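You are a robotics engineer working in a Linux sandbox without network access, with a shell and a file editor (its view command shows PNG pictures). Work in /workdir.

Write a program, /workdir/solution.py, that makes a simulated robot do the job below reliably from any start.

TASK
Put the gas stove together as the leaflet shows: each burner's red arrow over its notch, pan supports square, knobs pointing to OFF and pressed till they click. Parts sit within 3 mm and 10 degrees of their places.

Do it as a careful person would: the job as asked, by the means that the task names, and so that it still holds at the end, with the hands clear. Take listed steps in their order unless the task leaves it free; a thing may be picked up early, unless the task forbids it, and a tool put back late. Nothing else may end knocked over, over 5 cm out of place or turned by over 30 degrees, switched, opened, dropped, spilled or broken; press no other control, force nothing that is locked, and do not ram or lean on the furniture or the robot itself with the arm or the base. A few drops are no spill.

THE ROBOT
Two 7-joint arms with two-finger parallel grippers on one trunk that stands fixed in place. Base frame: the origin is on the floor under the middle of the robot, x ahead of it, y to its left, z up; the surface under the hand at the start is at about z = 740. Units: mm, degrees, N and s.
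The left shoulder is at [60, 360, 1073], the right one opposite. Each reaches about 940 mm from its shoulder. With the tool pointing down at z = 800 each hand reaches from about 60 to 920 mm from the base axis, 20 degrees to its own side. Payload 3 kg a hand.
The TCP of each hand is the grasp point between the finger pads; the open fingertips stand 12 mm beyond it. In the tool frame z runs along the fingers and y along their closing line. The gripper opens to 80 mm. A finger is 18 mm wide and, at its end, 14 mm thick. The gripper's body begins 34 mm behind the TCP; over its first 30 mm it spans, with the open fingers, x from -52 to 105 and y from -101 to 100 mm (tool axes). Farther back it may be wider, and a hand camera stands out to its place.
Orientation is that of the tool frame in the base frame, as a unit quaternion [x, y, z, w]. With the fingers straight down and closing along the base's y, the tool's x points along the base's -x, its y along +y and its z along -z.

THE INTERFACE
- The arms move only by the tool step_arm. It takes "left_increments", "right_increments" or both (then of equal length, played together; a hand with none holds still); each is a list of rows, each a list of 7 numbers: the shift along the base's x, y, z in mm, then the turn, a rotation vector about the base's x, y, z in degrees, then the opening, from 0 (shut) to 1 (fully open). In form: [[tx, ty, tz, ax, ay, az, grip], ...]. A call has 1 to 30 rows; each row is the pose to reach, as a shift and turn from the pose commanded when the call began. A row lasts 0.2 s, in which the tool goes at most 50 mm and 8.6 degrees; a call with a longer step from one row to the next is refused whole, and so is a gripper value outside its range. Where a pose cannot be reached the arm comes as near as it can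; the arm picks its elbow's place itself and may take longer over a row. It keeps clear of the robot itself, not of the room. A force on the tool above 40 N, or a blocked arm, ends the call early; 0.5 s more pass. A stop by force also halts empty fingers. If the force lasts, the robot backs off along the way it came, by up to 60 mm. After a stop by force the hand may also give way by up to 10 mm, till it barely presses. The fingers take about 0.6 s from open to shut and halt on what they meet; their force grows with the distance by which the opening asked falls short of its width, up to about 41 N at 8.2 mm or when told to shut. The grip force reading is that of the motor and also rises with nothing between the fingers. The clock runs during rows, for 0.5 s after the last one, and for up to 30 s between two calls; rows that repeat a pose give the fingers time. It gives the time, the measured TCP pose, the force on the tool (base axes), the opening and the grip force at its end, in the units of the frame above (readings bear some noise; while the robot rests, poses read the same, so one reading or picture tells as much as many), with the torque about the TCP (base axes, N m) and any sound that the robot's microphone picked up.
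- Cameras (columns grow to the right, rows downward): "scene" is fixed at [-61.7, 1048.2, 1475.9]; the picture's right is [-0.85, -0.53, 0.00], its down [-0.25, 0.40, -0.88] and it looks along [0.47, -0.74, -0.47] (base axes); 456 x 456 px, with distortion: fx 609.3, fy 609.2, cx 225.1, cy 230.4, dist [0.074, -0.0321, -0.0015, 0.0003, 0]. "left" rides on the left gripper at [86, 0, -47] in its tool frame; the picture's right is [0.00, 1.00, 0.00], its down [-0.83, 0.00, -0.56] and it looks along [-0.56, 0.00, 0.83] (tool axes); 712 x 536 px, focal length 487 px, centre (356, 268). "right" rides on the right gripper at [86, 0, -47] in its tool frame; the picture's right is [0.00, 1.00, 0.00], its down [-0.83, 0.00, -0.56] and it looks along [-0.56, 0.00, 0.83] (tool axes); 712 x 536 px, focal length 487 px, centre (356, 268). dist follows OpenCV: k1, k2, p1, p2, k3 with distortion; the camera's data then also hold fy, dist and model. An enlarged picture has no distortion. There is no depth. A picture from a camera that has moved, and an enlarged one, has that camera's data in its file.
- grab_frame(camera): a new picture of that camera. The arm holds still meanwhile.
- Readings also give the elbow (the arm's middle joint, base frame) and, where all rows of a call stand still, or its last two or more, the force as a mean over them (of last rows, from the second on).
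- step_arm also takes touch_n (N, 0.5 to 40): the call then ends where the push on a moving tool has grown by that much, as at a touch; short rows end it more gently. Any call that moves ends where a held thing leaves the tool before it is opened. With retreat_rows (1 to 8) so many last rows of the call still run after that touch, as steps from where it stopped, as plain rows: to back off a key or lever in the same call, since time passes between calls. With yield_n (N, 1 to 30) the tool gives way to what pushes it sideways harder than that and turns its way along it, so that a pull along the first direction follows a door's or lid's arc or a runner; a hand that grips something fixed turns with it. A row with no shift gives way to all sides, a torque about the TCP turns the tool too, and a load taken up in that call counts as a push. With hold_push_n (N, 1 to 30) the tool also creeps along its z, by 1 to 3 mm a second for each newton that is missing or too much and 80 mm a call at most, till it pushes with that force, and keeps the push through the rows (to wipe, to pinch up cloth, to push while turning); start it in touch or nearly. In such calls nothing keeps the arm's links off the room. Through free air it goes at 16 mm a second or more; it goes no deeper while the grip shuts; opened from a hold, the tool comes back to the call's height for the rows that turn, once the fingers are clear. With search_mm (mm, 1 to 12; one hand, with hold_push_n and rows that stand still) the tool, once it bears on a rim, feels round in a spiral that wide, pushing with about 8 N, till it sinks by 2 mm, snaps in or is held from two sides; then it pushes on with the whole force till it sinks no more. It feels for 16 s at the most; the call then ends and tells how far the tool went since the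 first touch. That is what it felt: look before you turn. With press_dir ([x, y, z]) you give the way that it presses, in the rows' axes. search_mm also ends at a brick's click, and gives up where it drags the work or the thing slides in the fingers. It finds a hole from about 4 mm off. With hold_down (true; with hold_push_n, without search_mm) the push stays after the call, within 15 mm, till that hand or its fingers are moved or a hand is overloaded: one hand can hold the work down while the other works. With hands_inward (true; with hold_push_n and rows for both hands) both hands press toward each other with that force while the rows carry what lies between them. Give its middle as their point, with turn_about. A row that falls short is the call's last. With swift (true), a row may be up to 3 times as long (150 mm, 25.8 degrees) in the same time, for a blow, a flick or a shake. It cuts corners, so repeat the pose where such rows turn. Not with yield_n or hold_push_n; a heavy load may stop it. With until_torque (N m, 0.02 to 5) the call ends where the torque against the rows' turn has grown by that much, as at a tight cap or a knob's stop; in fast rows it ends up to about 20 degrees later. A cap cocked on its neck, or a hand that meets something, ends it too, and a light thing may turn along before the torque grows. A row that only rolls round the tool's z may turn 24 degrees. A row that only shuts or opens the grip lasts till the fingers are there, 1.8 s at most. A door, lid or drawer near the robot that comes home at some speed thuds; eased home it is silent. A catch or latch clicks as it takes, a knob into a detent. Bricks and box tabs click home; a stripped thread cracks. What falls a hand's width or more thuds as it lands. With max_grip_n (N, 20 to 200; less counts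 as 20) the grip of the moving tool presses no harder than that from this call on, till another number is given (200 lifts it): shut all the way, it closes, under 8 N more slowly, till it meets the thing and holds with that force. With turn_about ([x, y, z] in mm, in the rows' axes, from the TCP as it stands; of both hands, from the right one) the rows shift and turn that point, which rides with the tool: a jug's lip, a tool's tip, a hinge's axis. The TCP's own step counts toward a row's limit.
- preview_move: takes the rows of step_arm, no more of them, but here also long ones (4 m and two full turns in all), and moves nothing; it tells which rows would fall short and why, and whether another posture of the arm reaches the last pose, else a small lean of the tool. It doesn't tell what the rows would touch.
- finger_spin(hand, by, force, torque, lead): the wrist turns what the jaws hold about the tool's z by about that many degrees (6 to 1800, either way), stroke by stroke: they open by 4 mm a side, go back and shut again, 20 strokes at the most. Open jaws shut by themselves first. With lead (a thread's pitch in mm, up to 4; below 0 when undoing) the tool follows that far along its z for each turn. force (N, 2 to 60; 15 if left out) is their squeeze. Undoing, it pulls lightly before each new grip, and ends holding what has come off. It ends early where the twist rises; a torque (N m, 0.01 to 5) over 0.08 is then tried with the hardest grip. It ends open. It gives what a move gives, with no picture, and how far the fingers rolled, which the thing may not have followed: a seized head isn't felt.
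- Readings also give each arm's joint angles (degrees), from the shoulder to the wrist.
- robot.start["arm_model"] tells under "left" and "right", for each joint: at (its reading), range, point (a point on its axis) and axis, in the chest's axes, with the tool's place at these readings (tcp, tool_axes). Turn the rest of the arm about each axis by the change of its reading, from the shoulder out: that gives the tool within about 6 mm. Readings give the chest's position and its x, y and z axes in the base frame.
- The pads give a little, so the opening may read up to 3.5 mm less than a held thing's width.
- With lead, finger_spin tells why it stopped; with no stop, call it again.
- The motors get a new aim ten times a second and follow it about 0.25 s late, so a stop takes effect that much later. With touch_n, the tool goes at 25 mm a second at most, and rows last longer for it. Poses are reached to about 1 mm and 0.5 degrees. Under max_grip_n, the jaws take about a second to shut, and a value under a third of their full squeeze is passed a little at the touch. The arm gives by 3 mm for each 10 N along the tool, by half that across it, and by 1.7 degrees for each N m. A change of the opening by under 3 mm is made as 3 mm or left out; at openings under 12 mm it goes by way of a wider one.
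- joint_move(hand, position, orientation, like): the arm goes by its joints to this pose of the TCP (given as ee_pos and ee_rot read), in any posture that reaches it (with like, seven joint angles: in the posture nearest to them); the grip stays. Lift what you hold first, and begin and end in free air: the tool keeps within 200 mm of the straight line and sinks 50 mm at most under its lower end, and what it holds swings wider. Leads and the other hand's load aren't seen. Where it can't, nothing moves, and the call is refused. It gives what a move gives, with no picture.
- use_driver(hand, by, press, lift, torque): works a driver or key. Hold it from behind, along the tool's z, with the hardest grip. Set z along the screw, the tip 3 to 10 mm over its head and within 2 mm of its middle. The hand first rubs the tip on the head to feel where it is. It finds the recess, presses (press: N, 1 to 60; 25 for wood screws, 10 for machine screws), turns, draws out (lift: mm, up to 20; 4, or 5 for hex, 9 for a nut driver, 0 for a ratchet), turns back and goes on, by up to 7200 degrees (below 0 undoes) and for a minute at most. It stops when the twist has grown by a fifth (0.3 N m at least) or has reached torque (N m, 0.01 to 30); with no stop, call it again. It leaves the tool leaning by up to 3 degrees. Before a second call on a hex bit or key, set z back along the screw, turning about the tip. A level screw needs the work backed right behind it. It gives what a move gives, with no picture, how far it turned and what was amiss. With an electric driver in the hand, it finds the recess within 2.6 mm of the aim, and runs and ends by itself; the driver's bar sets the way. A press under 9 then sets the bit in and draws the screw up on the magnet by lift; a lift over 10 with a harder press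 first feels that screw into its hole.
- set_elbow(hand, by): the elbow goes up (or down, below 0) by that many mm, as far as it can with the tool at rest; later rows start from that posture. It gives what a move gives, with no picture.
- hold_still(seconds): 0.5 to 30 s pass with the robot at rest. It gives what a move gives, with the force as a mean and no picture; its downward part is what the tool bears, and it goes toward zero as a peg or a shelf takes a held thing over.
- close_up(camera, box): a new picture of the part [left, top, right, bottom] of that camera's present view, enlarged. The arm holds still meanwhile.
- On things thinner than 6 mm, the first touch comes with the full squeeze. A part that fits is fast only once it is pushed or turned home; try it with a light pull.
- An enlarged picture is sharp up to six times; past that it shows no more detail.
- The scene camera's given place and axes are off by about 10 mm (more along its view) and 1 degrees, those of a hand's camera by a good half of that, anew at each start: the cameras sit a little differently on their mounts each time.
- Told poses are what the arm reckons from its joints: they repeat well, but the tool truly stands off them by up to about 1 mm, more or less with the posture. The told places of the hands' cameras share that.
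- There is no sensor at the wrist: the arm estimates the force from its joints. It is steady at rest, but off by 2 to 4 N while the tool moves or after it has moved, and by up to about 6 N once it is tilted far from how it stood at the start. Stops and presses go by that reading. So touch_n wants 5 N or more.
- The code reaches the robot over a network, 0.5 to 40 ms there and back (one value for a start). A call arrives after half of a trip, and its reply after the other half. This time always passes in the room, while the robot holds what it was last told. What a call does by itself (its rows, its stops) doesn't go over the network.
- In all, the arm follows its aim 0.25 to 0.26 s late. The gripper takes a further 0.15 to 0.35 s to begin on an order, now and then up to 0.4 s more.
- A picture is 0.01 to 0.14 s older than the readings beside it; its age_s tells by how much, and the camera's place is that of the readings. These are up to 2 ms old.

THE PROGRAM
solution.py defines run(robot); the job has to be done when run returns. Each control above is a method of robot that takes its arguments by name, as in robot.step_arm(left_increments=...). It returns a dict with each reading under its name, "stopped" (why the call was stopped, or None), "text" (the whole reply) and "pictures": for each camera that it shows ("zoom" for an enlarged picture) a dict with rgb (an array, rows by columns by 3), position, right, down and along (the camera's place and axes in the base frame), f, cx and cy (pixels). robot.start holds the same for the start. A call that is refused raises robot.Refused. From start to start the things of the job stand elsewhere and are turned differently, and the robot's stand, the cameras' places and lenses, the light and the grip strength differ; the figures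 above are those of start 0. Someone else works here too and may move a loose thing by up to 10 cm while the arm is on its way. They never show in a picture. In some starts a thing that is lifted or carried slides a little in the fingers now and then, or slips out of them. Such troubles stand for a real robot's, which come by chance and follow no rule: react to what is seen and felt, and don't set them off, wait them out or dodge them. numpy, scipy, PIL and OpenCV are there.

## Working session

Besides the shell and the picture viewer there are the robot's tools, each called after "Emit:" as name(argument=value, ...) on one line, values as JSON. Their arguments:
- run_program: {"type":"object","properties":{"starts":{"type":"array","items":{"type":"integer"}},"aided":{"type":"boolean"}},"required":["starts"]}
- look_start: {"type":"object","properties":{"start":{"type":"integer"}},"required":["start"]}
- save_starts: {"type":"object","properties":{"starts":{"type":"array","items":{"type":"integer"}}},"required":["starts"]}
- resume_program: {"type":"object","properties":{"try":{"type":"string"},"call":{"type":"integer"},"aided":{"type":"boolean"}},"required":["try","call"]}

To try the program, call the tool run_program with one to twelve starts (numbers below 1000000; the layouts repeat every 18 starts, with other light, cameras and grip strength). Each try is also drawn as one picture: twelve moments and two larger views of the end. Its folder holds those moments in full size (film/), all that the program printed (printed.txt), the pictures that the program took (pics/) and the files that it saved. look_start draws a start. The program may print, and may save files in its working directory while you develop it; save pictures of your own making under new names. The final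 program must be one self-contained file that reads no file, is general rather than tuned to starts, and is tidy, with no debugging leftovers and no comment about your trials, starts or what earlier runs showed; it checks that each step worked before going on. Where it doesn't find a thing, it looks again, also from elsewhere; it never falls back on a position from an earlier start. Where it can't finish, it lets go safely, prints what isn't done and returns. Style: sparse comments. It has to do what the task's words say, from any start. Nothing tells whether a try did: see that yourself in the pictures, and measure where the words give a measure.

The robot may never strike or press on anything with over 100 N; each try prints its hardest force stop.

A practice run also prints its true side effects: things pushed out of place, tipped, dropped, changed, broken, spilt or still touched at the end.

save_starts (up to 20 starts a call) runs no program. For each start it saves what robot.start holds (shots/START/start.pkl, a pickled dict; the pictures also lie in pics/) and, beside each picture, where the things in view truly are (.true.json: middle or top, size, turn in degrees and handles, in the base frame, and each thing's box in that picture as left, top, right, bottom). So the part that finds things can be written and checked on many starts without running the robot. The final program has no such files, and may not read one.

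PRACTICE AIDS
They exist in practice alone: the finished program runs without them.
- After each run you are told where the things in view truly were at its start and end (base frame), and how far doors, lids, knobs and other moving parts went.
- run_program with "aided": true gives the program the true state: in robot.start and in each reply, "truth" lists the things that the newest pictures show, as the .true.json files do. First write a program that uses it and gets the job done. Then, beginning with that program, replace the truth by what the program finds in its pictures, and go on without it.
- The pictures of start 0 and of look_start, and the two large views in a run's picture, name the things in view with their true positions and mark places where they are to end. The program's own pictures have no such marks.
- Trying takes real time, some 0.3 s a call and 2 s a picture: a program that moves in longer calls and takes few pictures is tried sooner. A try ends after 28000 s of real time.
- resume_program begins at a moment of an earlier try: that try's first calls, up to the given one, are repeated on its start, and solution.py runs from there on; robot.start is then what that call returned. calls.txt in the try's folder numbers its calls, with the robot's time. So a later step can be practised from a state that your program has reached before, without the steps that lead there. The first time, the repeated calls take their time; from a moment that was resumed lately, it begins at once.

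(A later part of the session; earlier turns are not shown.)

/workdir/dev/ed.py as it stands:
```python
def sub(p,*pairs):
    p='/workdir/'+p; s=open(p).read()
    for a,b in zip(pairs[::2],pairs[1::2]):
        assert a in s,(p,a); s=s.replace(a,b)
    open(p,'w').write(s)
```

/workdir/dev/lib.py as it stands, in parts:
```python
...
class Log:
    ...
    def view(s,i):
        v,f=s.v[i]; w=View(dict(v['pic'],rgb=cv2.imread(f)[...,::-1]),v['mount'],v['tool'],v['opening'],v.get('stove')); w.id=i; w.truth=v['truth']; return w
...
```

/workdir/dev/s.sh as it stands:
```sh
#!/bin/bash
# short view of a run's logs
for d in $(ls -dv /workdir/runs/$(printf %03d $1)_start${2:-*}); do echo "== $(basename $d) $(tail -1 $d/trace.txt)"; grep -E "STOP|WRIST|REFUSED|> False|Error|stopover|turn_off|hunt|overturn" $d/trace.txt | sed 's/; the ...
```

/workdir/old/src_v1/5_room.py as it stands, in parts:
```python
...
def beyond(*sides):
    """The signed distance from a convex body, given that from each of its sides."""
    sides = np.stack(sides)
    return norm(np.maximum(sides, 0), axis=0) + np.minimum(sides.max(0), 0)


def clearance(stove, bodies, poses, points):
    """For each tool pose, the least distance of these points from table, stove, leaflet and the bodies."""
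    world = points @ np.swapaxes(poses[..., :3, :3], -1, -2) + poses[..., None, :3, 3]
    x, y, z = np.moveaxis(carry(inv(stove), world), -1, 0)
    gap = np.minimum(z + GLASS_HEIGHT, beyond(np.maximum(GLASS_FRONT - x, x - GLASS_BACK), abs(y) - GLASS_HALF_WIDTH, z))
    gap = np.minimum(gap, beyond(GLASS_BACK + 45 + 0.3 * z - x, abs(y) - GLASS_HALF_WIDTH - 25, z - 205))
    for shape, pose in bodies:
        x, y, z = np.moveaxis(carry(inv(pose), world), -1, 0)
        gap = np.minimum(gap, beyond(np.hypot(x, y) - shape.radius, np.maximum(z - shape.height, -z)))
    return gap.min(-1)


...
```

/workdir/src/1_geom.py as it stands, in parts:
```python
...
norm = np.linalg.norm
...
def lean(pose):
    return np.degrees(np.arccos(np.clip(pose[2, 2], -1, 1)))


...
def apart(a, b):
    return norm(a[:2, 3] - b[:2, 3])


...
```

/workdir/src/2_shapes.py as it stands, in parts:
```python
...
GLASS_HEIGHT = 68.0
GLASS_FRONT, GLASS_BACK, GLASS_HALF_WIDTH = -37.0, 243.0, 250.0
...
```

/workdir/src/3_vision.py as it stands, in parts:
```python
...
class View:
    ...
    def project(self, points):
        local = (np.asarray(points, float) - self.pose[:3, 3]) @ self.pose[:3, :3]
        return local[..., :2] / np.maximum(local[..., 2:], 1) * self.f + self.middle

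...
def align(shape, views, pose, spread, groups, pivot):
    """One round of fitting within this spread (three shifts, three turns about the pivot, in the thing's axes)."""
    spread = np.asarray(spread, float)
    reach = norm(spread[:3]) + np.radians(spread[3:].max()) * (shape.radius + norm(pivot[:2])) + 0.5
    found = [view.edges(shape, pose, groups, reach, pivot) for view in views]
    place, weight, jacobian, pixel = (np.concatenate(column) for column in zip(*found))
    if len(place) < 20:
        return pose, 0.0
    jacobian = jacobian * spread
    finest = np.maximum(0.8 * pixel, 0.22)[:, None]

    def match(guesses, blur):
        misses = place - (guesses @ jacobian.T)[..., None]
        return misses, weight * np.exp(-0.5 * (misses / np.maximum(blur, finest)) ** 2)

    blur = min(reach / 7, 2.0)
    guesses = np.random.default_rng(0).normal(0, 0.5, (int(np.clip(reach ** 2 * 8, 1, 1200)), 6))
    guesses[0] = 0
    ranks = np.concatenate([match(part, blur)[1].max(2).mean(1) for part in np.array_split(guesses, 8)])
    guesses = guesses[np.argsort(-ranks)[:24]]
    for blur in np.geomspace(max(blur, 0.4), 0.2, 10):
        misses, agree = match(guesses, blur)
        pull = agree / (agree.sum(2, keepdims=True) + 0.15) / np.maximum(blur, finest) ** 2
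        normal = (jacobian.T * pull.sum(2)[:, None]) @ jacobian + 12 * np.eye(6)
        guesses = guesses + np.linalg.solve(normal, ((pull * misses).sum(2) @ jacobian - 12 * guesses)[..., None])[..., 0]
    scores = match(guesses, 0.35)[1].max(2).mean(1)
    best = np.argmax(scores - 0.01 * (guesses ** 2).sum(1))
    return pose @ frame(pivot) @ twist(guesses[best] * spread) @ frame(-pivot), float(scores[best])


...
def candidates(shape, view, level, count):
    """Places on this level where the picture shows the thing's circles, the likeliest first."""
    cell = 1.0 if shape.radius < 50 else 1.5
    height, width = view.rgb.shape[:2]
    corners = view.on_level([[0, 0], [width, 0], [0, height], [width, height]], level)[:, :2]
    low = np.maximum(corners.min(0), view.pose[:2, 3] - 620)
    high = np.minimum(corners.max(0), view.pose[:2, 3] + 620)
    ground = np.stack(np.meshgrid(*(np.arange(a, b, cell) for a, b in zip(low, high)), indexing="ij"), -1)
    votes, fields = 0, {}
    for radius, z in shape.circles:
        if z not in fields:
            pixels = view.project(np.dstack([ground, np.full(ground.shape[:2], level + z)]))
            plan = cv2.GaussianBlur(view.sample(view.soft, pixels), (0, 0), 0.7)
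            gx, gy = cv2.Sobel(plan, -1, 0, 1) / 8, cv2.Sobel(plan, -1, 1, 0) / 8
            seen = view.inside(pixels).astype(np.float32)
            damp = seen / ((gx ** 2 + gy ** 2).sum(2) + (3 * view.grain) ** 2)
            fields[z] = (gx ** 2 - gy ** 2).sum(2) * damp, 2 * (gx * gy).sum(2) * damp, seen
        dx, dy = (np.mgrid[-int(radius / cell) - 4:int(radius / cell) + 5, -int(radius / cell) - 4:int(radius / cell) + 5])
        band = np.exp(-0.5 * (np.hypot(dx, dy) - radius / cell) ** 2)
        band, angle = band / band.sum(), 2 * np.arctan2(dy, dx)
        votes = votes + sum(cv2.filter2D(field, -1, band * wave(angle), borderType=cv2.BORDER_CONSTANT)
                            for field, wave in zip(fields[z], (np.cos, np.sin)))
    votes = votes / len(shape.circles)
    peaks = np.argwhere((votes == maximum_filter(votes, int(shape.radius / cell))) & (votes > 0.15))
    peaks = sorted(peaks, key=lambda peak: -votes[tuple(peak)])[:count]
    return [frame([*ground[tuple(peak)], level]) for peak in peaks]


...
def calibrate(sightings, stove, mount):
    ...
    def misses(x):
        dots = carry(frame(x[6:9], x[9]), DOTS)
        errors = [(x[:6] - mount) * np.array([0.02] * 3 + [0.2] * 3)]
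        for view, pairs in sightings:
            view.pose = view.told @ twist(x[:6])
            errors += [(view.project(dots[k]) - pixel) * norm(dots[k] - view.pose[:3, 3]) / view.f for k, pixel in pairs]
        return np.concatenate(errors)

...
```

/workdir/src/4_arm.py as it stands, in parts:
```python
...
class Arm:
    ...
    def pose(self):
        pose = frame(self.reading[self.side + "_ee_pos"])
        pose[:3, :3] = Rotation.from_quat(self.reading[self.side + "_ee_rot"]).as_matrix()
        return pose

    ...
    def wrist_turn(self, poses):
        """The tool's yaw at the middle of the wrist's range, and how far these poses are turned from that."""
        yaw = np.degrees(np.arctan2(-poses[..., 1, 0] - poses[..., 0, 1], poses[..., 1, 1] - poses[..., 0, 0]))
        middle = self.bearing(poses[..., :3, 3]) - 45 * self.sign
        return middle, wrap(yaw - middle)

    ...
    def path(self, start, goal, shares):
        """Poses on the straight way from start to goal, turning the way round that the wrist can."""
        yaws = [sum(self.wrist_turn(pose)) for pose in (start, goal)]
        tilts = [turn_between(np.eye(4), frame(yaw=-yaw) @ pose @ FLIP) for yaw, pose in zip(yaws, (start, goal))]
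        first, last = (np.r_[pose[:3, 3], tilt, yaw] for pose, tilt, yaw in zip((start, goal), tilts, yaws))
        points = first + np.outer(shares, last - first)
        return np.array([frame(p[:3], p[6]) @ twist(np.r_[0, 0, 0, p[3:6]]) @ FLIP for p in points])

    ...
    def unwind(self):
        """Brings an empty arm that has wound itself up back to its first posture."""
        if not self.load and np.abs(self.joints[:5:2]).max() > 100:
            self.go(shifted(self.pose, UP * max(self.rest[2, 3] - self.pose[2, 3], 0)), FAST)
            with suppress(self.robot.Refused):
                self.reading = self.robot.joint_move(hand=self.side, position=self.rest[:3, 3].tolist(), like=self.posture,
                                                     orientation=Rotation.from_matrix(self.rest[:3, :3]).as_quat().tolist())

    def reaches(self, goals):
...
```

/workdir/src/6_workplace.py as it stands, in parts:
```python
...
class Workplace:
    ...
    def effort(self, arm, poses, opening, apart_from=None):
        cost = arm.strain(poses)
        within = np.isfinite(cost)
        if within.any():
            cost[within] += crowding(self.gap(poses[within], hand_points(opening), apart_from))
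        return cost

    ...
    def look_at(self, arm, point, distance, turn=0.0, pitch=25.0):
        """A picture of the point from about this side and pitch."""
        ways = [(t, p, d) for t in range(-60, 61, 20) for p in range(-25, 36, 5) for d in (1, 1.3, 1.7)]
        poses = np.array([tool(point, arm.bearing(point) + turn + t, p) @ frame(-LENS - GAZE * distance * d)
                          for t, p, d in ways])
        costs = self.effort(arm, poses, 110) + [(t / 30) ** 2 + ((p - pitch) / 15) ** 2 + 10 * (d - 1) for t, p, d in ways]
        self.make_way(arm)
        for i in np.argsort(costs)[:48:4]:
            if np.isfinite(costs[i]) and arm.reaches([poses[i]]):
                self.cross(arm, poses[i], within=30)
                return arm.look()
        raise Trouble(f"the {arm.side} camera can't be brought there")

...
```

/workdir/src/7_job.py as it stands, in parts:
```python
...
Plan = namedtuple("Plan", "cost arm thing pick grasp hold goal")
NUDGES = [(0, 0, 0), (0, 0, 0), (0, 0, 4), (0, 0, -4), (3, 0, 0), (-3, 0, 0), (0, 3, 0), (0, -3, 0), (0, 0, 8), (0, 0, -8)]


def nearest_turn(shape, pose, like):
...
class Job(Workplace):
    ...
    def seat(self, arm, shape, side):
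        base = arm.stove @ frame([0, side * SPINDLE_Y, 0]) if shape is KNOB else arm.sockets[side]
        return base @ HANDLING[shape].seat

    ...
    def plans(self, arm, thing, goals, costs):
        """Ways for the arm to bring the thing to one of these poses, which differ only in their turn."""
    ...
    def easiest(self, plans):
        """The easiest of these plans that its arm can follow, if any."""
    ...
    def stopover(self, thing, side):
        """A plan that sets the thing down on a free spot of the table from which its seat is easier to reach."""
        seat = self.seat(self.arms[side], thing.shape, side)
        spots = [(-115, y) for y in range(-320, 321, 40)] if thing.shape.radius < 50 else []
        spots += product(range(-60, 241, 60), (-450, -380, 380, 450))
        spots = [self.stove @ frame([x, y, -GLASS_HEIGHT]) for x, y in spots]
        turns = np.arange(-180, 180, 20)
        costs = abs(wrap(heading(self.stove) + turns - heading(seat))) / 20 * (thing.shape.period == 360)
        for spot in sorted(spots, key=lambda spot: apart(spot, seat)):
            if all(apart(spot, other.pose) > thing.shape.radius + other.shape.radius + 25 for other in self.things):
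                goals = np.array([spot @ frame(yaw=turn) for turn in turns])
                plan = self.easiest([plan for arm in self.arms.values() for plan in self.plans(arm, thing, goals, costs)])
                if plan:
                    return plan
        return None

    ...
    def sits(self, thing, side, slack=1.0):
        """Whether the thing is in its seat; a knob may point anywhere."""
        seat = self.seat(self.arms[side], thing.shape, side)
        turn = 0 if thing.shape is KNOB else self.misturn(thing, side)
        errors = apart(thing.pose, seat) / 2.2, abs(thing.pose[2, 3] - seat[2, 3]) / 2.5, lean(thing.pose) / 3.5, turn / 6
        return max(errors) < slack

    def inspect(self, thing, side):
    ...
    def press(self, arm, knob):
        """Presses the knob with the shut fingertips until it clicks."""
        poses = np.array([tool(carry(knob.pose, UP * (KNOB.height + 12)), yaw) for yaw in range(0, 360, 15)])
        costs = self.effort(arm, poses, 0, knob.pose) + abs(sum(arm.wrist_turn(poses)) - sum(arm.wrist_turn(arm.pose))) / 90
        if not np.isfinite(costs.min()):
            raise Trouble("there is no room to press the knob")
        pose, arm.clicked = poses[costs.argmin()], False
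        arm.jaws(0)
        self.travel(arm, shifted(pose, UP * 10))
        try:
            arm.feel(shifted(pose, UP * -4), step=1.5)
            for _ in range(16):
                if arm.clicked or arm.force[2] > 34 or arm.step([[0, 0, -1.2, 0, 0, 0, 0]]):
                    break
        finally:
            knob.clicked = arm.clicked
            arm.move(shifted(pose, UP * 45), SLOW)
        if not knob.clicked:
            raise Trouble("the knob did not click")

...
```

```bash
cd /workdir; cat > /tmp/e2.py <<'EOF'
import sys; sys.path.insert(0,'dev')
from ed import sub
sub('src/3_vision.py',
'''        guesses = guesses + np.linalg.solve(normal, ((pull * misses).sum(2) @ jacobian - 12 * guesses)[..., None])[..., 0]
''','''        gradient = (pull * misses).sum(2) @ jacobian - 12 * guesses
        guesses = guesses + np.linalg.solve(normal, gradient[..., None])[..., 0]
''',
'''        dx, dy = (np.mgrid[-int(radius / cell) - 4:int(radius / cell) + 5, -int(radius / cell) - 4:int(radius / cell) + 5])
''','''        half = int(radius / cell) + 4
        dx, dy = np.mgrid[-half:half + 1, -half:half + 1]
''',
'''            errors += [(view.project(dots[k]) - pixel) * norm(dots[k] - view.pose[:3, 3]) / view.f for k, pixel in pairs]
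''','''            scales = norm(dots - view.pose[:3, 3], axis=1) / view.f
            errors += [(view.project(dots[k]) - pixel) * scales[k] for k, pixel in pairs]
''')
sub('src/4_arm.py',
'''            with suppress(self.robot.Refused):
                self.reading = self.robot.joint_move(hand=self.side, position=self.rest[:3, 3].tolist(), like=self.posture,
                                                     orientation=Rotation.from_matrix(self.rest[:3, :3]).as_quat().tolist())
''','''            at, turned = self.rest[:3, 3].tolist(), Rotation.from_matrix(self.rest[:3, :3]).as_quat().tolist()
            with suppress(self.robot.Refused):
                self.reading = self.robot.joint_move(hand=self.side, position=at, orientation=turned, like=self.posture)
''')
sub('src/5_room.py',
'''    gap = np.minimum(z + GLASS_HEIGHT, beyond(np.maximum(GLASS_FRONT - x, x - GLASS_BACK), abs(y) - GLASS_HALF_WIDTH, z))
    gap = np.minimum(gap, beyond(GLASS_BACK + 56 + 0.5 * z - x, abs(y) - GLASS_HALF_WIDTH - 25, z - 205))
''','''    body = beyond(np.maximum(GLASS_FRONT - x, x - GLASS_BACK), abs(y) - GLASS_HALF_WIDTH, z)
    leaflet = beyond(GLASS_BACK + 56 + 0.5 * z - x, abs(y) - GLASS_HALF_WIDTH - 25, z - 205)
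    gap = np.minimum(z + GLASS_HEIGHT, np.minimum(body, leaflet))
''')
sub('src/6_workplace.py',
'''        costs = self.effort(arm, poses, 110) + [(t / 30) ** 2 + ((p - pitch) / 15) ** 2 + 10 * (d - 1) for t, p, d in ways]
''','''        detours = [(t / 30) ** 2 + ((p - pitch) / 15) ** 2 + 10 * (d - 1) for t, p, d in ways]
        costs = self.effort(arm, poses, 110) + detours
''')
sub('src/7_job.py',
'''NUDGES = [(0, 0, 0), (0, 0, 0), (0, 0, 4), (0, 0, -4), (3, 0, 0), (-3, 0, 0), (0, 3, 0), (0, -3, 0), (0, 0, 8), (0, 0, -8)]
''','''NUDGES = [(0, 0, 0), (0, 0, 0), (0, 0, 4), (0, 0, -4), (3, 0, 0), (-3, 0, 0), (0, 3, 0), (0, -3, 0),
          (0, 0, 8), (0, 0, -8)]
''',
'''                plan = self.easiest([plan for arm in self.arms.values() for plan in self.plans(arm, thing, goals, costs)])
''','''                plan = self.easiest(plan for arm in self.arms.values() for plan in self.plans(arm, thing, goals, costs))
''',
'''        errors = apart(thing.pose, seat) / 2.2, abs(thing.pose[2, 3] - seat[2, 3]) / 2.5, lean(thing.pose) / 3.5, turn / 6
        return max(errors) < slack
''','''        rise = abs(thing.pose[2, 3] - seat[2, 3])
        return max(apart(thing.pose, seat) / 2.2, rise / 2.5, lean(thing.pose) / 3.5, turn / 6) < slack
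''',
'''        costs = self.effort(arm, poses, 0, knob.pose) + abs(sum(arm.wrist_turn(poses)) - sum(arm.wrist_turn(arm.pose))) / 90
''','''        swing = abs(sum(arm.wrist_turn(poses)) - sum(arm.wrist_turn(arm.pose)))
        costs = self.effort(arm, poses, 0, knob.pose) + swing / 90
''')
EOF
python3 /tmp/e2.py; dev/build.sh;  awk 'length>120 {print FILENAME": "FNR": "$0}' src/*.py; cd dev; python3 t4.py | cut -c1-170
```

```text
1394 solution.py
0 2s bR 5.7 -15/0>70/0 z25 skid75 | bR 6.4 1/8>-10/8 z17 | kL 3.9 0/0>-150/0 z20 | kL 6.6 -176/8>-30/8 z21
1 3s bL 6.0 -21/0>-100/0 z25 skid69 | bR 9.1 -25/8>180/8 z17 | kL 5.3 12/0>-100/0 z20 | kL 3.2 -12/0>-70/0 z20
2 2s bR 6.0 -22/0>50/0 z25 skid68 | bR 6.5 -16/8>20/8 z17 | kL 3.6 -14/0>0/0 z20 | kR 8.5 74/-8>20/-8 z21
3 2s bL 6.3 -21/0>50/0 z25 skid69 | bR 8.1 -3/8>100/8 z17 | kL 4.2 163/16>-100/16 z22 | kL 5.1 2/-16>-80/-16 z22
4 2s bR 5.4 -25/0>10/0 z25 skid65 | bR 9.4 21/0>-60/0 z16 | kL 3.9 -18/0>-150/0 z20 | kL 7.6 157/24>-160/24 z22
5 2s bR 5.6 -12/0>-50/0 z25 skid78 | bR 7.6 -3/8>80/8 z17 | kR 4.2 21/8>170/8 z21 | kL 10.1 -5/-8>-150/-8 z24
6 3s bL 5.9 -17/0>-50/0 z25 skid73 | bR 7.5 1/8>160/8 z17 | kR 4.2 5/8>170/8 z21 | kR 4.7 -18/0>110/0 z20
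7 3s bR 5.8 -21/0>30/0 z25 skid69 | bR 6.8 -6/8>-60/8 z17 | kR 3.6 -23/8>70/8 z21 | kR 5.4 9/0>100/0 z20
8 5s bR 5.0 -19/0>-30/0 z25 skid71 | bR 23.0 -3/-8>80/-8 z17 | kL 3.7 -7/0>-170/0 z20 | kL 4.7 146/0>-70/0 z20
9 2s bL 7.6 32/0>-110/0 z25 skid-58 | bR 7.3 -29/8>70/8 z17 | kL 3.8 -24/0>180/0 z20 | kL 6.3 17/-16>-100/-16 z22
10 3s bL 7.4 -43/0>180/0 z25 skid47 | bR 6.9 -3/8>50/8 z17 | kL 3.2 3/0>0/0 z20 | kL 4.8 164/16>-160/16 z22
11 3s bR 6.1 -14/0>10/0 z25 skid76 | bR 23.2 169/16>80/16 z18 | kL 3.3 -31/0>20/0 z19 | kL 6.0 153/16>-150/16 z22
12 3s bR 5.7 -11/0>-40/0 z25 skid79 | bR 6.8 -20/8>20/8 z17 | kL 3.0 -3/-8>10/-8 z21 | kL 4.1 -5/-16>-40/-16 z22
13 3s bR 6.3 -24/0>140/0 z25 skid66 | bR 7.7 -18/8>160/8 z17 | kL 3.7 -166/16>160/16 z22 | kL 4.5 32/0>-80/0 z20
14 3s bR 5.8 -14/0>40/0 z25 skid76 | bR 7.0 -2/8>50/8 z17 | kL 3.3 -18/0>0/0 z20 | kL 2.8 -6/0>-70/0 z20
15 3s bR 5.9 -20/0>70/0 z25 skid70 | bR 8.4 -22/8>160/8 z17 | kL 3.2 -22/0>30/0 z20 | kR 5.3 -19/8>130/8 z21
16 3s bR 6.4 -22/0>140/0 z25 skid68 | bR 7.5 -12/8>-70/8 z17 | kL 4.2 -10/0>180/0 z20 | kR 21.4 -173/16>-10/16 z22
17 2s bR 8.4 167/8>-10/8 z26 skid77 | bR 6.2 12/8>-20/8 z17 | kL 4.1 6/0>180/0 z20 | kL 6.0 177/8>-20/8 z21
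```

Emit:
run_program(starts=[47,48,49,50,51,52,53,54,55,56,57,58])

```text
start 47: the program ran to its end; ended at 516 s after 413 calls; force stops 0; side effects: none; picture: runs/027_start47/film.png
truly, at the start (base frame, mm): burner drip ring middle [535.0, 251.0, 746.0], turned -63.0 degrees; large brass burner middle [385.0, 57.0, 754.0], turned -114.0 degrees; pan support middle [790.0, 291.0, 765.0], turned -117.0 degrees; burner drip ring middle [506.0, -635.0, 746.0], turned 70.0 degrees; small brass burner middle [456.0, -337.0, 754.0], turned -1.0 degrees; pan support middle [732.0, -550.0, 765.0], turned 26.0 degrees; gas knob middle [411.0, -97.0, 752.0], turned -141.0 degrees; gas knob middle [430.0, -191.0, 752.0], turned -147.0 degrees; gas stove middle [652.0, -150.0, 784.0], turned -90.0 degrees
truly, at the end (base frame, mm): burner drip ring middle [673.0, -22.0, 814.0], turned -62.0 degrees; large brass burner middle [672.0, -21.0, 830.0], turned -90.0 degrees; pan support middle [673.0, -23.0, 836.0], turned -90.0 degrees; burner drip ring middle [673.0, -278.0, 814.0], turned 70.0 degrees; small brass burner middle [673.0, -278.0, 830.0], turned -90.0 degrees; pan support middle [673.0, -279.0, 836.0], turned 0.0 degrees; gas knob middle [545.0, -117.0, 822.0], turned -91.0 degrees; gas knob middle [545.0, -183.0, 822.0], turned -89.0 degrees; gas stove middle [652.0, -150.0, 784.0], turned -90.0 degrees

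start 48: the program ran to its end; ended at 520 s after 419 calls; force stops 0; side effects: none; picture: runs/027_start48/film.png
truly, at the start (base frame, mm): burner drip ring middle [489.0, 191.0, 746.0], turned 97.0 degrees; large brass burner middle [488.0, -20.0, 754.0], turned -61.0 degrees; pan support middle [711.0, 220.0, 765.0], turned 52.0 degrees; burner drip ring middle [567.0, -631.0, 746.0], turned -119.0 degrees; small brass burner middle [474.0, -414.0, 754.0], turned -130.0 degrees; pan support middle [788.0, -597.0, 765.0], turned -104.0 degrees; gas knob middle [501.0, -122.0, 752.0], turned -103.0 degrees; gas knob middle [515.0, -212.0, 752.0], turned -55.0 degrees; gas stove middle [702.0, -200.0, 784.0], turned -90.0 degrees
truly, at the end (base frame, mm): burner drip ring middle [723.0, -72.0, 814.0], turned 93.0 degrees; large brass burner middle [723.0, -73.0, 830.0], turned -90.0 degrees; pan support middle [723.0, -72.0, 836.0], turned 90.0 degrees; burner drip ring middle [722.0, -329.0, 814.0], turned -117.0 degrees; small brass burner middle [724.0, -328.0, 830.0], turned -90.0 degrees; pan support middle [723.0, -328.0, 836.0], turned -90.0 degrees; gas knob middle [595.0, -167.0, 822.0], turned -90.0 degrees; gas knob middle [595.0, -233.0, 822.0], turned -88.0 degrees; gas stove middle [702.0, -200.0, 784.0], turned -90.0 degrees

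start 49: the program ran to its end; ended at 540 s after 427 calls; force stops 0; side effects: none; picture: runs/027_start49/film.png
truly, at the start (base frame, mm): burner drip ring middle [601.0, 237.0, 746.0], turned -64.0 degrees; large brass burner middle [473.0, 44.0, 754.0], turned 106.0 degrees; pan support middle [822.0, 224.0, 765.0], turned -9.0 degrees; burner drip ring middle [616.0, -557.0, 746.0], turned 38.0 degrees; small brass burner middle [472.0, -356.0, 754.0], turned 92.0 degrees; pan support middle [910.0, -546.0, 765.0], turned -145.0 degrees; gas knob middle [503.0, -97.0, 752.0], turned -56.0 degrees; gas knob middle [463.0, -164.0, 752.0], turned 22.0 degrees; gas stove middle [702.0, -150.0, 784.0], turned -90.0 degrees
truly, at the end (base frame, mm): burner drip ring middle [723.0, -22.0, 814.0], turned -65.0 degrees; large brass burner middle [723.0, -22.0, 830.0], turned -91.0 degrees; pan support middle [723.0, -21.0, 836.0], turned 0.0 degrees; burner drip ring middle [723.0, -278.0, 814.0], turned 39.0 degrees; small brass burner middle [724.0, -278.0, 830.0], turned -90.0 degrees; pan support middle [723.0, -279.0, 836.0], turned -90.0 degrees; gas knob middle [595.0, -183.0, 822.0], turned -90.0 degrees; gas knob middle [595.0, -117.0, 822.0], turned -90.0 degrees; gas stove middle [702.0, -150.0, 784.0], turned -90.0 degrees

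start 50: the program ran to its end; ended at 549 s after 422 calls; force stops 0; side effects: none; picture: runs/027_start50/film.png
truly, at the start (base frame, mm): burner drip ring middle [472.0, 327.0, 746.0], turned 77.0 degrees; large brass burner middle [429.0, 99.0, 754.0], turned -144.0 degrees; pan support middle [762.0, 260.0, 765.0], turned -171.0 degrees; burner drip ring middle [483.0, -528.0, 746.0], turned -85.0 degrees; small brass burner middle [423.0, -349.0, 754.0], turned -142.0 degrees; pan support middle [682.0, -577.0, 765.0], turned -15.0 degrees; gas knob middle [411.0, -59.0, 752.0], turned -108.0 degrees; gas knob middle [439.0, -168.0, 752.0], turned -26.0 degrees; gas stove middle [652.0, -150.0, 784.0], turned -90.0 degrees
truly, at the end (base frame, mm): burner drip ring middle [673.0, -22.0, 814.0], turned -14.0 degrees; large brass burner middle [673.0, -22.0, 830.0], turned -90.0 degrees; pan support middle [673.0, -22.0, 836.0], turned 180.0 degrees; burner drip ring middle [673.0, -279.0, 814.0], turned -85.0 degrees; small brass burner middle [673.0, -278.0, 830.0], turned -90.0 degrees; pan support middle [672.0, -279.0, 836.0], turned 0.0 degrees; gas knob middle [545.0, -117.0, 822.0], turned -89.0 degrees; gas knob middle [545.0, -183.0, 822.0], turned -90.0 degrees; gas stove middle [652.0, -150.0, 784.0], turned -90.0 degrees

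start 51: the program ran to its end; ended at 549 s after 424 calls; force stops 0; side effects: none; picture: runs/027_start51/film.png
truly, at the start (base frame, mm): burner drip ring middle [453.0, 260.0, 746.0], turned -125.0 degrees; large brass burner middle [421.0, 13.0, 754.0], turned 180.0 degrees; pan support middle [727.0, 245.0, 765.0], turned 50.0 degrees; burner drip ring middle [479.0, -622.0, 746.0], turned 159.0 degrees; small brass burner middle [412.0, -416.0, 754.0], turned 88.0 degrees; pan support middle [742.0, -604.0, 765.0], turned -138.0 degrees; gas knob middle [416.0, -91.0, 752.0], turned 121.0 degrees; gas knob middle [430.0, -217.0, 752.0], turned -142.0 degrees; gas stove middle [652.0, -200.0, 784.0], turned -90.0 degrees; stove leaflet middle [947.0, -215.0, 873.0], turned -93.0 degrees
truly, at the end (base frame, mm): burner drip ring middle [673.0, -72.0, 814.0], turned -156.0 degrees; large brass burner middle [673.0, -72.0, 830.0], turned -90.0 degrees; pan support middle [673.0, -72.0, 836.0], turned 90.0 degrees; burner drip ring middle [673.0, -329.0, 814.0], turned 159.0 degrees; small brass burner middle [673.0, -329.0, 830.0], turned -90.0 degrees; pan support middle [673.0, -328.0, 836.0], turned 180.0 degrees; gas knob middle [545.0, -233.0, 822.0], turned -88.0 degrees; gas knob middle [545.0, -167.0, 822.0], turned -90.0 degrees; gas stove middle [652.0, -200.0, 784.0], turned -90.0 degrees; stove leaflet middle [947.0, -215.0, 873.0], turned -93.0 degrees

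start 52: the program ran to its end; ended at 607 s after 478 calls; force stops 0; side effects: none; picture: runs/027_start52/film.png
truly, at the start (base frame, mm): burner drip ring middle [475.0, 219.0, 746.0], turned -144.0 degrees; large brass burner middle [427.0, -26.0, 754.0], turned 108.0 degrees; pan support middle [734.0, 194.0, 765.0], turned 52.0 degrees; burner drip ring middle [496.0, -724.0, 746.0], turned 21.0 degrees; small brass burner middle [405.0, -469.0, 754.0], turned -32.0 degrees; pan support middle [750.0, -692.0, 765.0], turned -54.0 degrees; gas knob middle [410.0, -210.0, 752.0], turned 80.0 degrees; gas knob middle [469.0, -289.0, 752.0], turned 107.0 degrees; gas stove middle [652.0, -250.0, 784.0], turned -90.0 degrees
truly, at the end (base frame, mm): burner drip ring middle [673.0, -122.0, 814.0], turned -175.0 degrees; large brass burner middle [673.0, -121.0, 830.0], turned -90.0 degrees; pan support middle [673.0, -122.0, 836.0], turned 90.0 degrees; burner drip ring middle [673.0, -378.0, 814.0], turned 21.0 degrees; small brass burner middle [673.0, -378.0, 830.0], turned -90.0 degrees; pan support middle [672.0, -378.0, 836.0], turned -90.0 degrees; gas knob middle [545.0, -217.0, 822.0], turned -88.0 degrees; gas knob middle [545.0, -283.0, 822.0], turned -90.0 degrees; gas stove middle [652.0, -250.0, 784.0], turned -90.0 degrees

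start 53: the program ran to its end; ended at 542 s after 422 calls; force stops 0; side effects: none; picture: runs/027_start53/film.png
truly, at the start (base frame, mm): burner drip ring middle [502.0, 264.0, 746.0], turned -110.0 degrees; large brass burner middle [447.0, 48.0, 754.0], turned 87.0 degrees; pan support middle [732.0, 301.0, 765.0], turned 65.0 degrees; burner drip ring middle [520.0, -526.0, 746.0], turned -153.0 degrees; small brass burner middle [437.0, -302.0, 754.0], turned -58.0 degrees; pan support middle [755.0, -574.0, 765.0], turned 161.0 degrees; gas knob middle [421.0, -107.0, 752.0], turned 96.0 degrees; gas knob middle [469.0, -173.0, 752.0], turned 107.0 degrees; gas stove middle [652.0, -150.0, 784.0], turned -90.0 degrees
truly, at the end (base frame, mm): burner drip ring middle [673.0, -22.0, 814.0], turned -156.0 degrees; large brass burner middle [673.0, -22.0, 830.0], turned -89.0 degrees; pan support middle [674.0, -21.0, 836.0], turned 89.0 degrees; burner drip ring middle [673.0, -278.0, 814.0], turned -152.0 degrees; small brass burner middle [673.0, -278.0, 830.0], turned -90.0 degrees; pan support middle [673.0, -278.0, 836.0], turned -180.0 degrees; gas knob middle [545.0, -117.0, 822.0], turned -90.0 degrees; gas knob middle [545.0, -183.0, 822.0], turned -89.0 degrees; gas stove middle [652.0, -150.0, 784.0], turned -90.0 degrees

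start 54: the program ran to its end; ended at 550 s after 428 calls; force stops 0; side effects: none; picture: runs/027_start54/film.png
truly, at the start (base frame, mm): burner drip ring middle [537.0, 312.0, 746.0], turned 48.0 degrees; large brass burner middle [421.0, 36.0, 754.0], turned -175.0 degrees; pan support middle [802.0, 285.0, 765.0], turned 158.0 degrees; burner drip ring middle [501.0, -533.0, 746.0], turned 46.0 degrees; small brass burner middle [429.0, -334.0, 754.0], turned -79.0 degrees; pan support middle [806.0, -512.0, 765.0], turned -77.0 degrees; gas knob middle [445.0, -168.0, 752.0], turned 60.0 degrees; gas knob middle [466.0, -80.0, 752.0], turned 124.0 degrees; gas stove middle [652.0, -150.0, 784.0], turned -90.0 degrees; stove leaflet middle [937.0, -125.0, 873.0], turned -94.0 degrees
truly, at the end (base frame, mm): burner drip ring middle [673.0, -23.0, 814.0], turned 49.0 degrees; large brass burner middle [673.0, -22.0, 830.0], turned -90.0 degrees; pan support middle [674.0, -22.0, 836.0], turned -180.0 degrees; burner drip ring middle [673.0, -278.0, 814.0], turned 47.0 degrees; small brass burner middle [674.0, -278.0, 830.0], turned -90.0 degrees; pan support middle [673.0, -278.0, 836.0], turned -90.0 degrees; gas knob middle [545.0, -183.0, 822.0], turned -92.0 degrees; gas knob middle [545.0, -117.0, 822.0], turned -90.0 degrees; gas stove middle [652.0, -150.0, 784.0], turned -90.0 degrees; stove leaflet middle [937.0, -125.0, 873.0], turned -94.0 degrees

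start 55: the program ran to its end; ended at 579 s after 463 calls; force stops 0; side effects: none; picture: runs/027_start55/film.png
truly, at the start (base frame, mm): burner drip ring middle [525.0, 309.0, 746.0], turned -37.0 degrees; large brass burner middle [422.0, 55.0, 754.0], turned -11.0 degrees; pan support middle [782.0, 279.0, 765.0], turned 140.0 degrees; burner drip ring middle [508.0, -593.0, 746.0], turned 124.0 degrees; small brass burner middle [415.0, -329.0, 754.0], turned 65.0 degrees; pan support middle [777.0, -509.0, 765.0], turned -146.0 degrees; gas knob middle [399.0, -224.0, 752.0], turned 22.0 degrees; gas knob middle [439.0, -64.0, 752.0], turned -32.0 degrees; gas stove middle [652.0, -100.0, 784.0], turned -90.0 degrees
truly, at the end (base frame, mm): burner drip ring middle [673.0, 28.0, 814.0], turned -42.0 degrees; large brass burner middle [674.0, 28.0, 830.0], turned -90.0 degrees; pan support middle [673.0, 27.0, 836.0], turned 180.0 degrees; burner drip ring middle [673.0, -229.0, 814.0], turned 126.0 degrees; small brass burner middle [674.0, -228.0, 830.0], turned -89.0 degrees; pan support middle [673.0, -229.0, 836.0], turned -90.0 degrees; gas knob middle [545.0, -67.0, 822.0], turned -89.0 degrees; gas knob middle [545.0, -133.0, 822.0], turned -90.0 degrees; gas stove middle [652.0, -100.0, 784.0], turned -90.0 degrees
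drip ring: it slipped from the left hand

start 56: the program ran to its end; ended at 537 s after 428 calls; force stops 0; side effects: none; picture: runs/027_start56/film.png
truly, at the start (base frame, mm): burner drip ring middle [506.0, 205.0, 746.0], turned -89.0 degrees; large brass burner middle [449.0, -61.0, 754.0], turned -162.0 degrees; pan support middle [772.0, 219.0, 765.0], turned -21.0 degrees; burner drip ring middle [628.0, -639.0, 746.0], turned -87.0 degrees; small brass burner middle [479.0, -381.0, 754.0], turned -126.0 degrees; pan support middle [921.0, -599.0, 765.0], turned -91.0 degrees; gas knob middle [460.0, -257.0, 752.0], turned -104.0 degrees; gas knob middle [636.0, -510.0, 752.0], turned -36.0 degrees; gas stove middle [702.0, -200.0, 784.0], turned -90.0 degrees
truly, at the end (base frame, mm): burner drip ring middle [722.0, -73.0, 814.0], turned -60.0 degrees; large brass burner middle [724.0, -72.0, 830.0], turned -90.0 degrees; pan support middle [723.0, -72.0, 836.0], turned 0.0 degrees; burner drip ring middle [723.0, -329.0, 814.0], turned -86.0 degrees; small brass burner middle [723.0, -329.0, 830.0], turned -90.0 degrees; pan support middle [723.0, -328.0, 836.0], turned 0.0 degrees; gas knob middle [595.0, -167.0, 822.0], turned -90.0 degrees; gas knob middle [595.0, -233.0, 822.0], turned -92.0 degrees; gas stove middle [702.0, -200.0, 784.0], turned -90.0 degrees

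start 57: the program ran to its end; ended at 529 s after 424 calls; force stops 0; side effects: none; picture: runs/027_start57/film.png
truly, at the start (base frame, mm): burner drip ring middle [572.0, 285.0, 746.0], turned 123.0 degrees; large brass burner middle [497.0, 61.0, 754.0], turned -161.0 degrees; pan support middle [864.0, 332.0, 765.0], turned 76.0 degrees; burner drip ring middle [590.0, -600.0, 746.0], turned 89.0 degrees; small brass burner middle [467.0, -257.0, 754.0], turned 167.0 degrees; pan support middle [845.0, -483.0, 765.0], turned -133.0 degrees; gas knob middle [550.0, -133.0, 752.0], turned 173.0 degrees; gas knob middle [559.0, -225.0, 752.0], turned -8.0 degrees; gas stove middle [752.0, -100.0, 784.0], turned -90.0 degrees
truly, at the end (base frame, mm): burner drip ring middle [773.0, 28.0, 814.0], turned 123.0 degrees; large brass burner middle [774.0, 28.0, 830.0], turned -90.0 degrees; pan support middle [773.0, 28.0, 836.0], turned 90.0 degrees; burner drip ring middle [773.0, -228.0, 814.0], turned 91.0 degrees; small brass burner middle [773.0, -228.0, 830.0], turned -90.0 degrees; pan support middle [773.0, -228.0, 836.0], turned -90.0 degrees; gas knob middle [645.0, -67.0, 822.0], turned -90.0 degrees; gas knob middle [645.0, -133.0, 822.0], turned -89.0 degrees; gas stove middle [752.0, -100.0, 784.0], turned -90.0 degrees

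start 58: the program ran to its end; ended at 512 s after 412 calls; force stops 0; side effects: none; picture: runs/027_start58/film.png
truly, at the start (base frame, mm): burner drip ring middle [586.0, 212.0, 746.0], turned 167.0 degrees; large brass burner middle [470.0, -25.0, 754.0], turned -125.0 degrees; pan support middle [795.0, 161.0, 765.0], turned 13.0 degrees; burner drip ring middle [501.0, -648.0, 746.0], turned -14.0 degrees; small brass burner middle [497.0, -411.0, 754.0], turned -9.0 degrees; pan support middle [726.0, -666.0, 765.0], turned 90.0 degrees; gas knob middle [468.0, -148.0, 752.0], turned 42.0 degrees; gas knob middle [499.0, -331.0, 752.0], turned -133.0 degrees; gas stove middle [702.0, -200.0, 784.0], turned -90.0 degrees
truly, at the end (base frame, mm): burner drip ring middle [723.0, -72.0, 814.0], turned 167.0 degrees; large brass burner middle [723.0, -72.0, 830.0], turned -90.0 degrees; pan support middle [723.0, -71.0, 836.0], turned 0.0 degrees; burner drip ring middle [724.0, -329.0, 814.0], turned -15.0 degrees; small brass burner middle [724.0, -328.0, 830.0], turned -90.0 degrees; pan support middle [723.0, -328.0, 836.0], turned 90.0 degrees; gas knob middle [595.0, -167.0, 822.0], turned -88.0 degrees; gas knob middle [595.0, -233.0, 822.0], turned -90.0 degrees; gas stove middle [702.0, -200.0, 784.0], turned -90.0 degrees
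```

```bash
cd /workdir; dev/s.sh 27; for d in runs/027_start*; do echo $(basename $d) clicks $(grep -c -E "heard.*(snap|click)" $d/trace.txt); done; grep -h heard runs/027_start47/trace.txt | cut -c1-200
```

```text
== 027_start47  516 413  END real 545s
 255 203    WRIST right [23.1, 3.3, -8.1, 160.7, 75.7, 1.2, -79.9]
 258 206    WRIST right [23.6, 19.6, -9.0, 145.9, 112.0, 4.4, -115.3]
 261 209   WRIST right [23.8, 20.9, -9.2, 145.2, 112.7, 4.6, -115.8]
 263 210   WRIST right [25.8, 25.0, -11.7, 142.9, 118.2, 7.0, -121.3]
 265 211   WRIST right [25.9, 25.0, -11.7, 142.9, 118.3, 7.0, -121.4]
 267 212   WRIST right [21.5, 15.1, -6.3, 149.6, 98.8, 3.0, -102.4]
 268 213    WRIST right [23.9, 2.6, -10.6, 160.0, 60.1, 2.9, -65.8]
== 027_start48  520 419  END real 551s
== 027_start49  540 427  END real 554s
== 027_start50  549 422  END real 554s
 205 151    WRIST unwind right
 280 208   approach -> False
 287 213    WRIST right [10.5, 17.6, -4.6, 154.8, -39.9, -0.4, 48.4]
 289 216   WRIST right [11.2, 19.2, -6.2, 153.9, -45.0, -1.4, 52.8]
 292 217   WRIST right [17.0, 23.5, -11.9, 152.4, -46.1, -4.9, 55.0]
 294 218   WRIST right [16.9, 23.5, -11.7, 152.4, -46.1, -4.8, 54.9]
 295 219   WRIST right [0.6, 13.1, 5.6, 156.4, -37.2, 3.6, 45.6]
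== 027_start51  549 424  END real 567s
 316 235    WRIST unwind right
== 027_start52  606 478  END real 623s
 449 342   stopover knob[469.9 -288.0 739.7 y-163.6 l0.0] -1
 449 344   stopover -> plan(9.9 left knob[469.9 -288.0 739.7 y-163.6 l0.0] pick<469.9 -288.0 761.2 y-4 p-16 r-0> end<429.9 -209.9 761.5 y20 p-16 r0>)
 470 356   approach -> False
 555 431   inspect -> False
 575 451   inspect -> False
== 027_start53  542 422  END real 559s
== 027_start54  550 428  END real 563s
 430 327    WRIST unwind right
== 027_start55  579 463  END real 597s
 120 100   STOP row 5 (left hand): SLIP [564.2, 376.2, 787.6] 0.0 80.1 11
 387 302   approach -> False
== 027_start56  536 428  END real 555s
== 027_start57  529 424  END real 569s
== 027_start58  512 412  END real 524s
027_start47 clicks 2
027_start48 clicks 2
027_start49 clicks 2
027_start50 clicks 2
027_start51 clicks 2
027_start52 clicks 2
027_start53 clicks 2
027_start54 clicks 2
027_start55 clicks 2
027_start56 clicks 2
027_start57 clicks 2
027_start58 clicks 2
 418 332    ['heard: snap'] [-6.6, 5.5, 21.5] [1.2, 1.2, -1.3]
 484 384    ['heard: snap'] [1.8, 0.7, 0.1] [-4.5, -1.6, 19.7]
```

View /workdir/runs/027_start56/film.png

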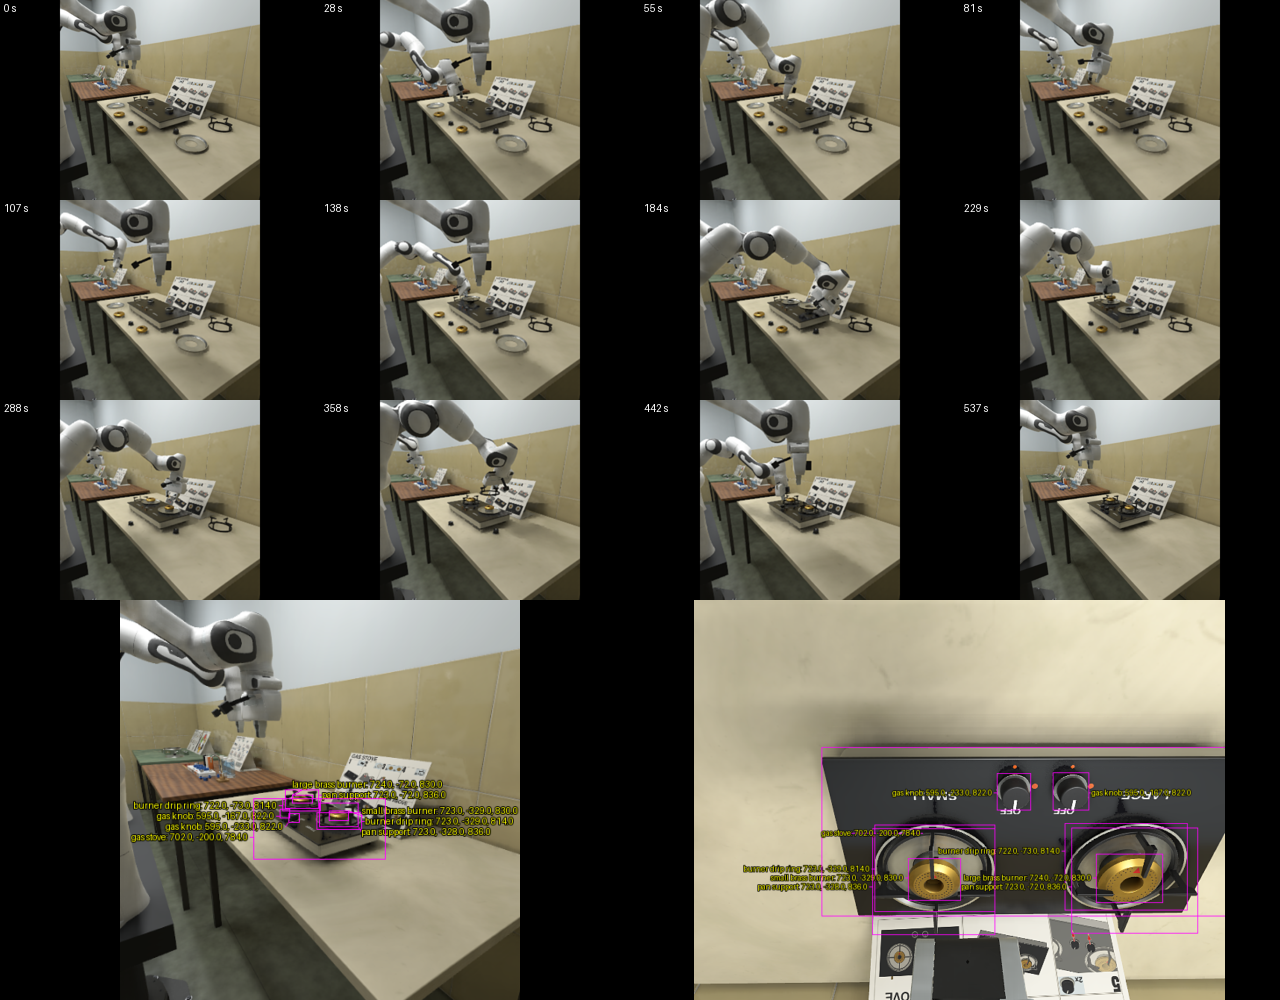

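```bash
cd /workdir; awk '$1>=440' runs/027_start52/trace.txt | cut -c1-220
```

```text
 440 331  advance knob 1
 444 339    fit knob (V335 V339) [544.8 -216.5 810.2 y0.9 l1.4] 0.72 c1.36 
 444 339   inspect -> True
 444 339  advance knob -1
 449 341    preview right hand would fall short: row 4, 6 (row 4: joint 7 at its end (1 is at the shoulder); short by 1.0 mm and 4.0 degrees; another posture of the arm reaches the last pose)
 449 342    preview right hand would fall short: row 10, 11 (row 10: joint 2, 7 at its end (1 is at the shoulder); short by 3.0 mm and 41.0 degrees; another posture of the arm reaches the last pose)
 449 342   stopover knob[469.9 -288.0 739.7 y-163.6 l0.0] -1
 449 343    preview left hand would fall short: row 4, 5, 6, 7 (row 4: joint 7 at its end (1 is at the shoulder); short by 63.0 mm and 86.0 degrees; another posture of the arm reaches the last pose)
 449 344   stopover -> plan(9.9 left knob[469.9 -288.0 739.7 y-163.6 l0.0] pick<469.9 -288.0 761.2 y-4 p-16 r-0> end<429.9 -209.9 761.5 y20 p-16 r0>)
 458 348    fit knob (V348) [469.8 -288.3 740.2 y-162.7 l0.0] 0.72 c1.39 
 461 351    fit knob (V348 V351) [469.8 -288.3 740.1 y-162.6 l0.1] 0.41 c0.71 
 461 351    agree 0.09
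 470 356    fit knob (V356) [431.7 -354.7 739.4 y-164.3 l0.0] 0.71 c1.34 
 470 356   approach -> False
 470 356  advance knob -1
 470 357   direct -> plan(5.0 right knob[431.7 -354.7 739.4 y-164.3 l0.0] pick<431.7 -354.7 760.0 y-14 p8 r0> end<545.0 -282.8 831.6 y150 p8 r0>)
 475 361    fit knob (V361) [432.4 -355.5 737.7 y-164.7 l0.0] 0.65 c1.34 
 478 364    fit knob (V361 V364) [432.0 -355.2 739.3 y-163.9 l0.0] 0.65 c1.28 
 478 364    agree 0.79
 478 364   approach -> True
 481 366   feel short 0.2 lat [-0.3 -0.1] F [-0.7, -2.3, 0.4]  q [10, 19, -7, 153, 17, 16, 1]
 483 367   shut 30.8 37.0
 485 368   lower right [545.0 -282.8 811.0 y0.1 l0.0] ..
 497 374    fit knob (V374) [545.5 -283.1 836.9 y1.0 l1.5] 0.74 c1.11 
 499 377    fit knob (V377) [545.1 -282.7 832.0 y-0.1 l0.5] 0.75 c1.13 
 502 379    feel short 1.4 lat [ 0.3 -0. ] F [-0.6, -1.4, 2.9]  q [11, 16, -3, 143, -21, 14, -121]
 502 379   lower -> True
 505 381  advance knob -1
 514 389    fit knob (V385 V389) [545.0 -283.1 812.0 y0.8 l0.3] 0.77 c1.32 
 514 389   inspect -> True
 514 389   press right knob[545.0 -283.1 812.0 y0.8 l0.3]
 516 390    shut 0.0 29.0
 521 393    feel short 3.4 lat [ 1.  -0.3] F [-1.7, -0.8, 1.0] touch q [20, 14, -11, 139, 6, 28, -10]
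 527 401    ['heard: snap'] [2.2, -1.2, 0.7] [-8.6, -3.0, 19.7]
 530 403  advance knob -1
 535 411    fit knob (V407 V411) [545.0 -282.9 810.7 y0.4 l0.2] 0.78 c1.29 
 535 411   inspect -> True
 535 411  advance pan support -1
 542 419    fit pan support (V415 V419) [674.8 -378.0 804.4 y0.0 l0.8] 0.46 c0.51 
 551 427    fit pan support (V423 V427) [673.5 -377.5 806.8 y0.2 l2.4] 0.41 c0.33 
 555 431    fit pan support (V431) [673.3 -377.7 809.0 y-0.1 l0.0] 0.60 c0.54 
 555 431   inspect -> False
 555 431  advance pan support -1
 562 439    fit pan support (V435 V439) [674.9 -378.1 804.1 y-0.0 l0.8] 0.49 c0.54 
 571 447    fit pan support (V443 V447) [673.1 -378.1 804.8 y0.3 l1.7] 0.39 c0.33 
 575 451    fit pan support (V451) [673.6 -377.5 809.0 y-0.2 l0.0] 0.61 c0.59 
 575 451   inspect -> False
 575 451  advance pan support -1
 582 459    fit pan support (V455 V459) [674.4 -378.0 804.6 y-0.0 l0.8] 0.45 c0.50 
 591 467    fit pan support (V463 V467) [672.8 -378.0 810.0 y-0.1 l0.1] 0.52 c0.46 
 591 467   inspect -> True
 591 467  advance pan support 1
 602 476    fit pan support (V472 V476) [673.3 -122.5 810.2 y-0.2 l0.2] 0.49 c0.52 
 602 476   inspect -> True
 606 478  END real 623s
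```

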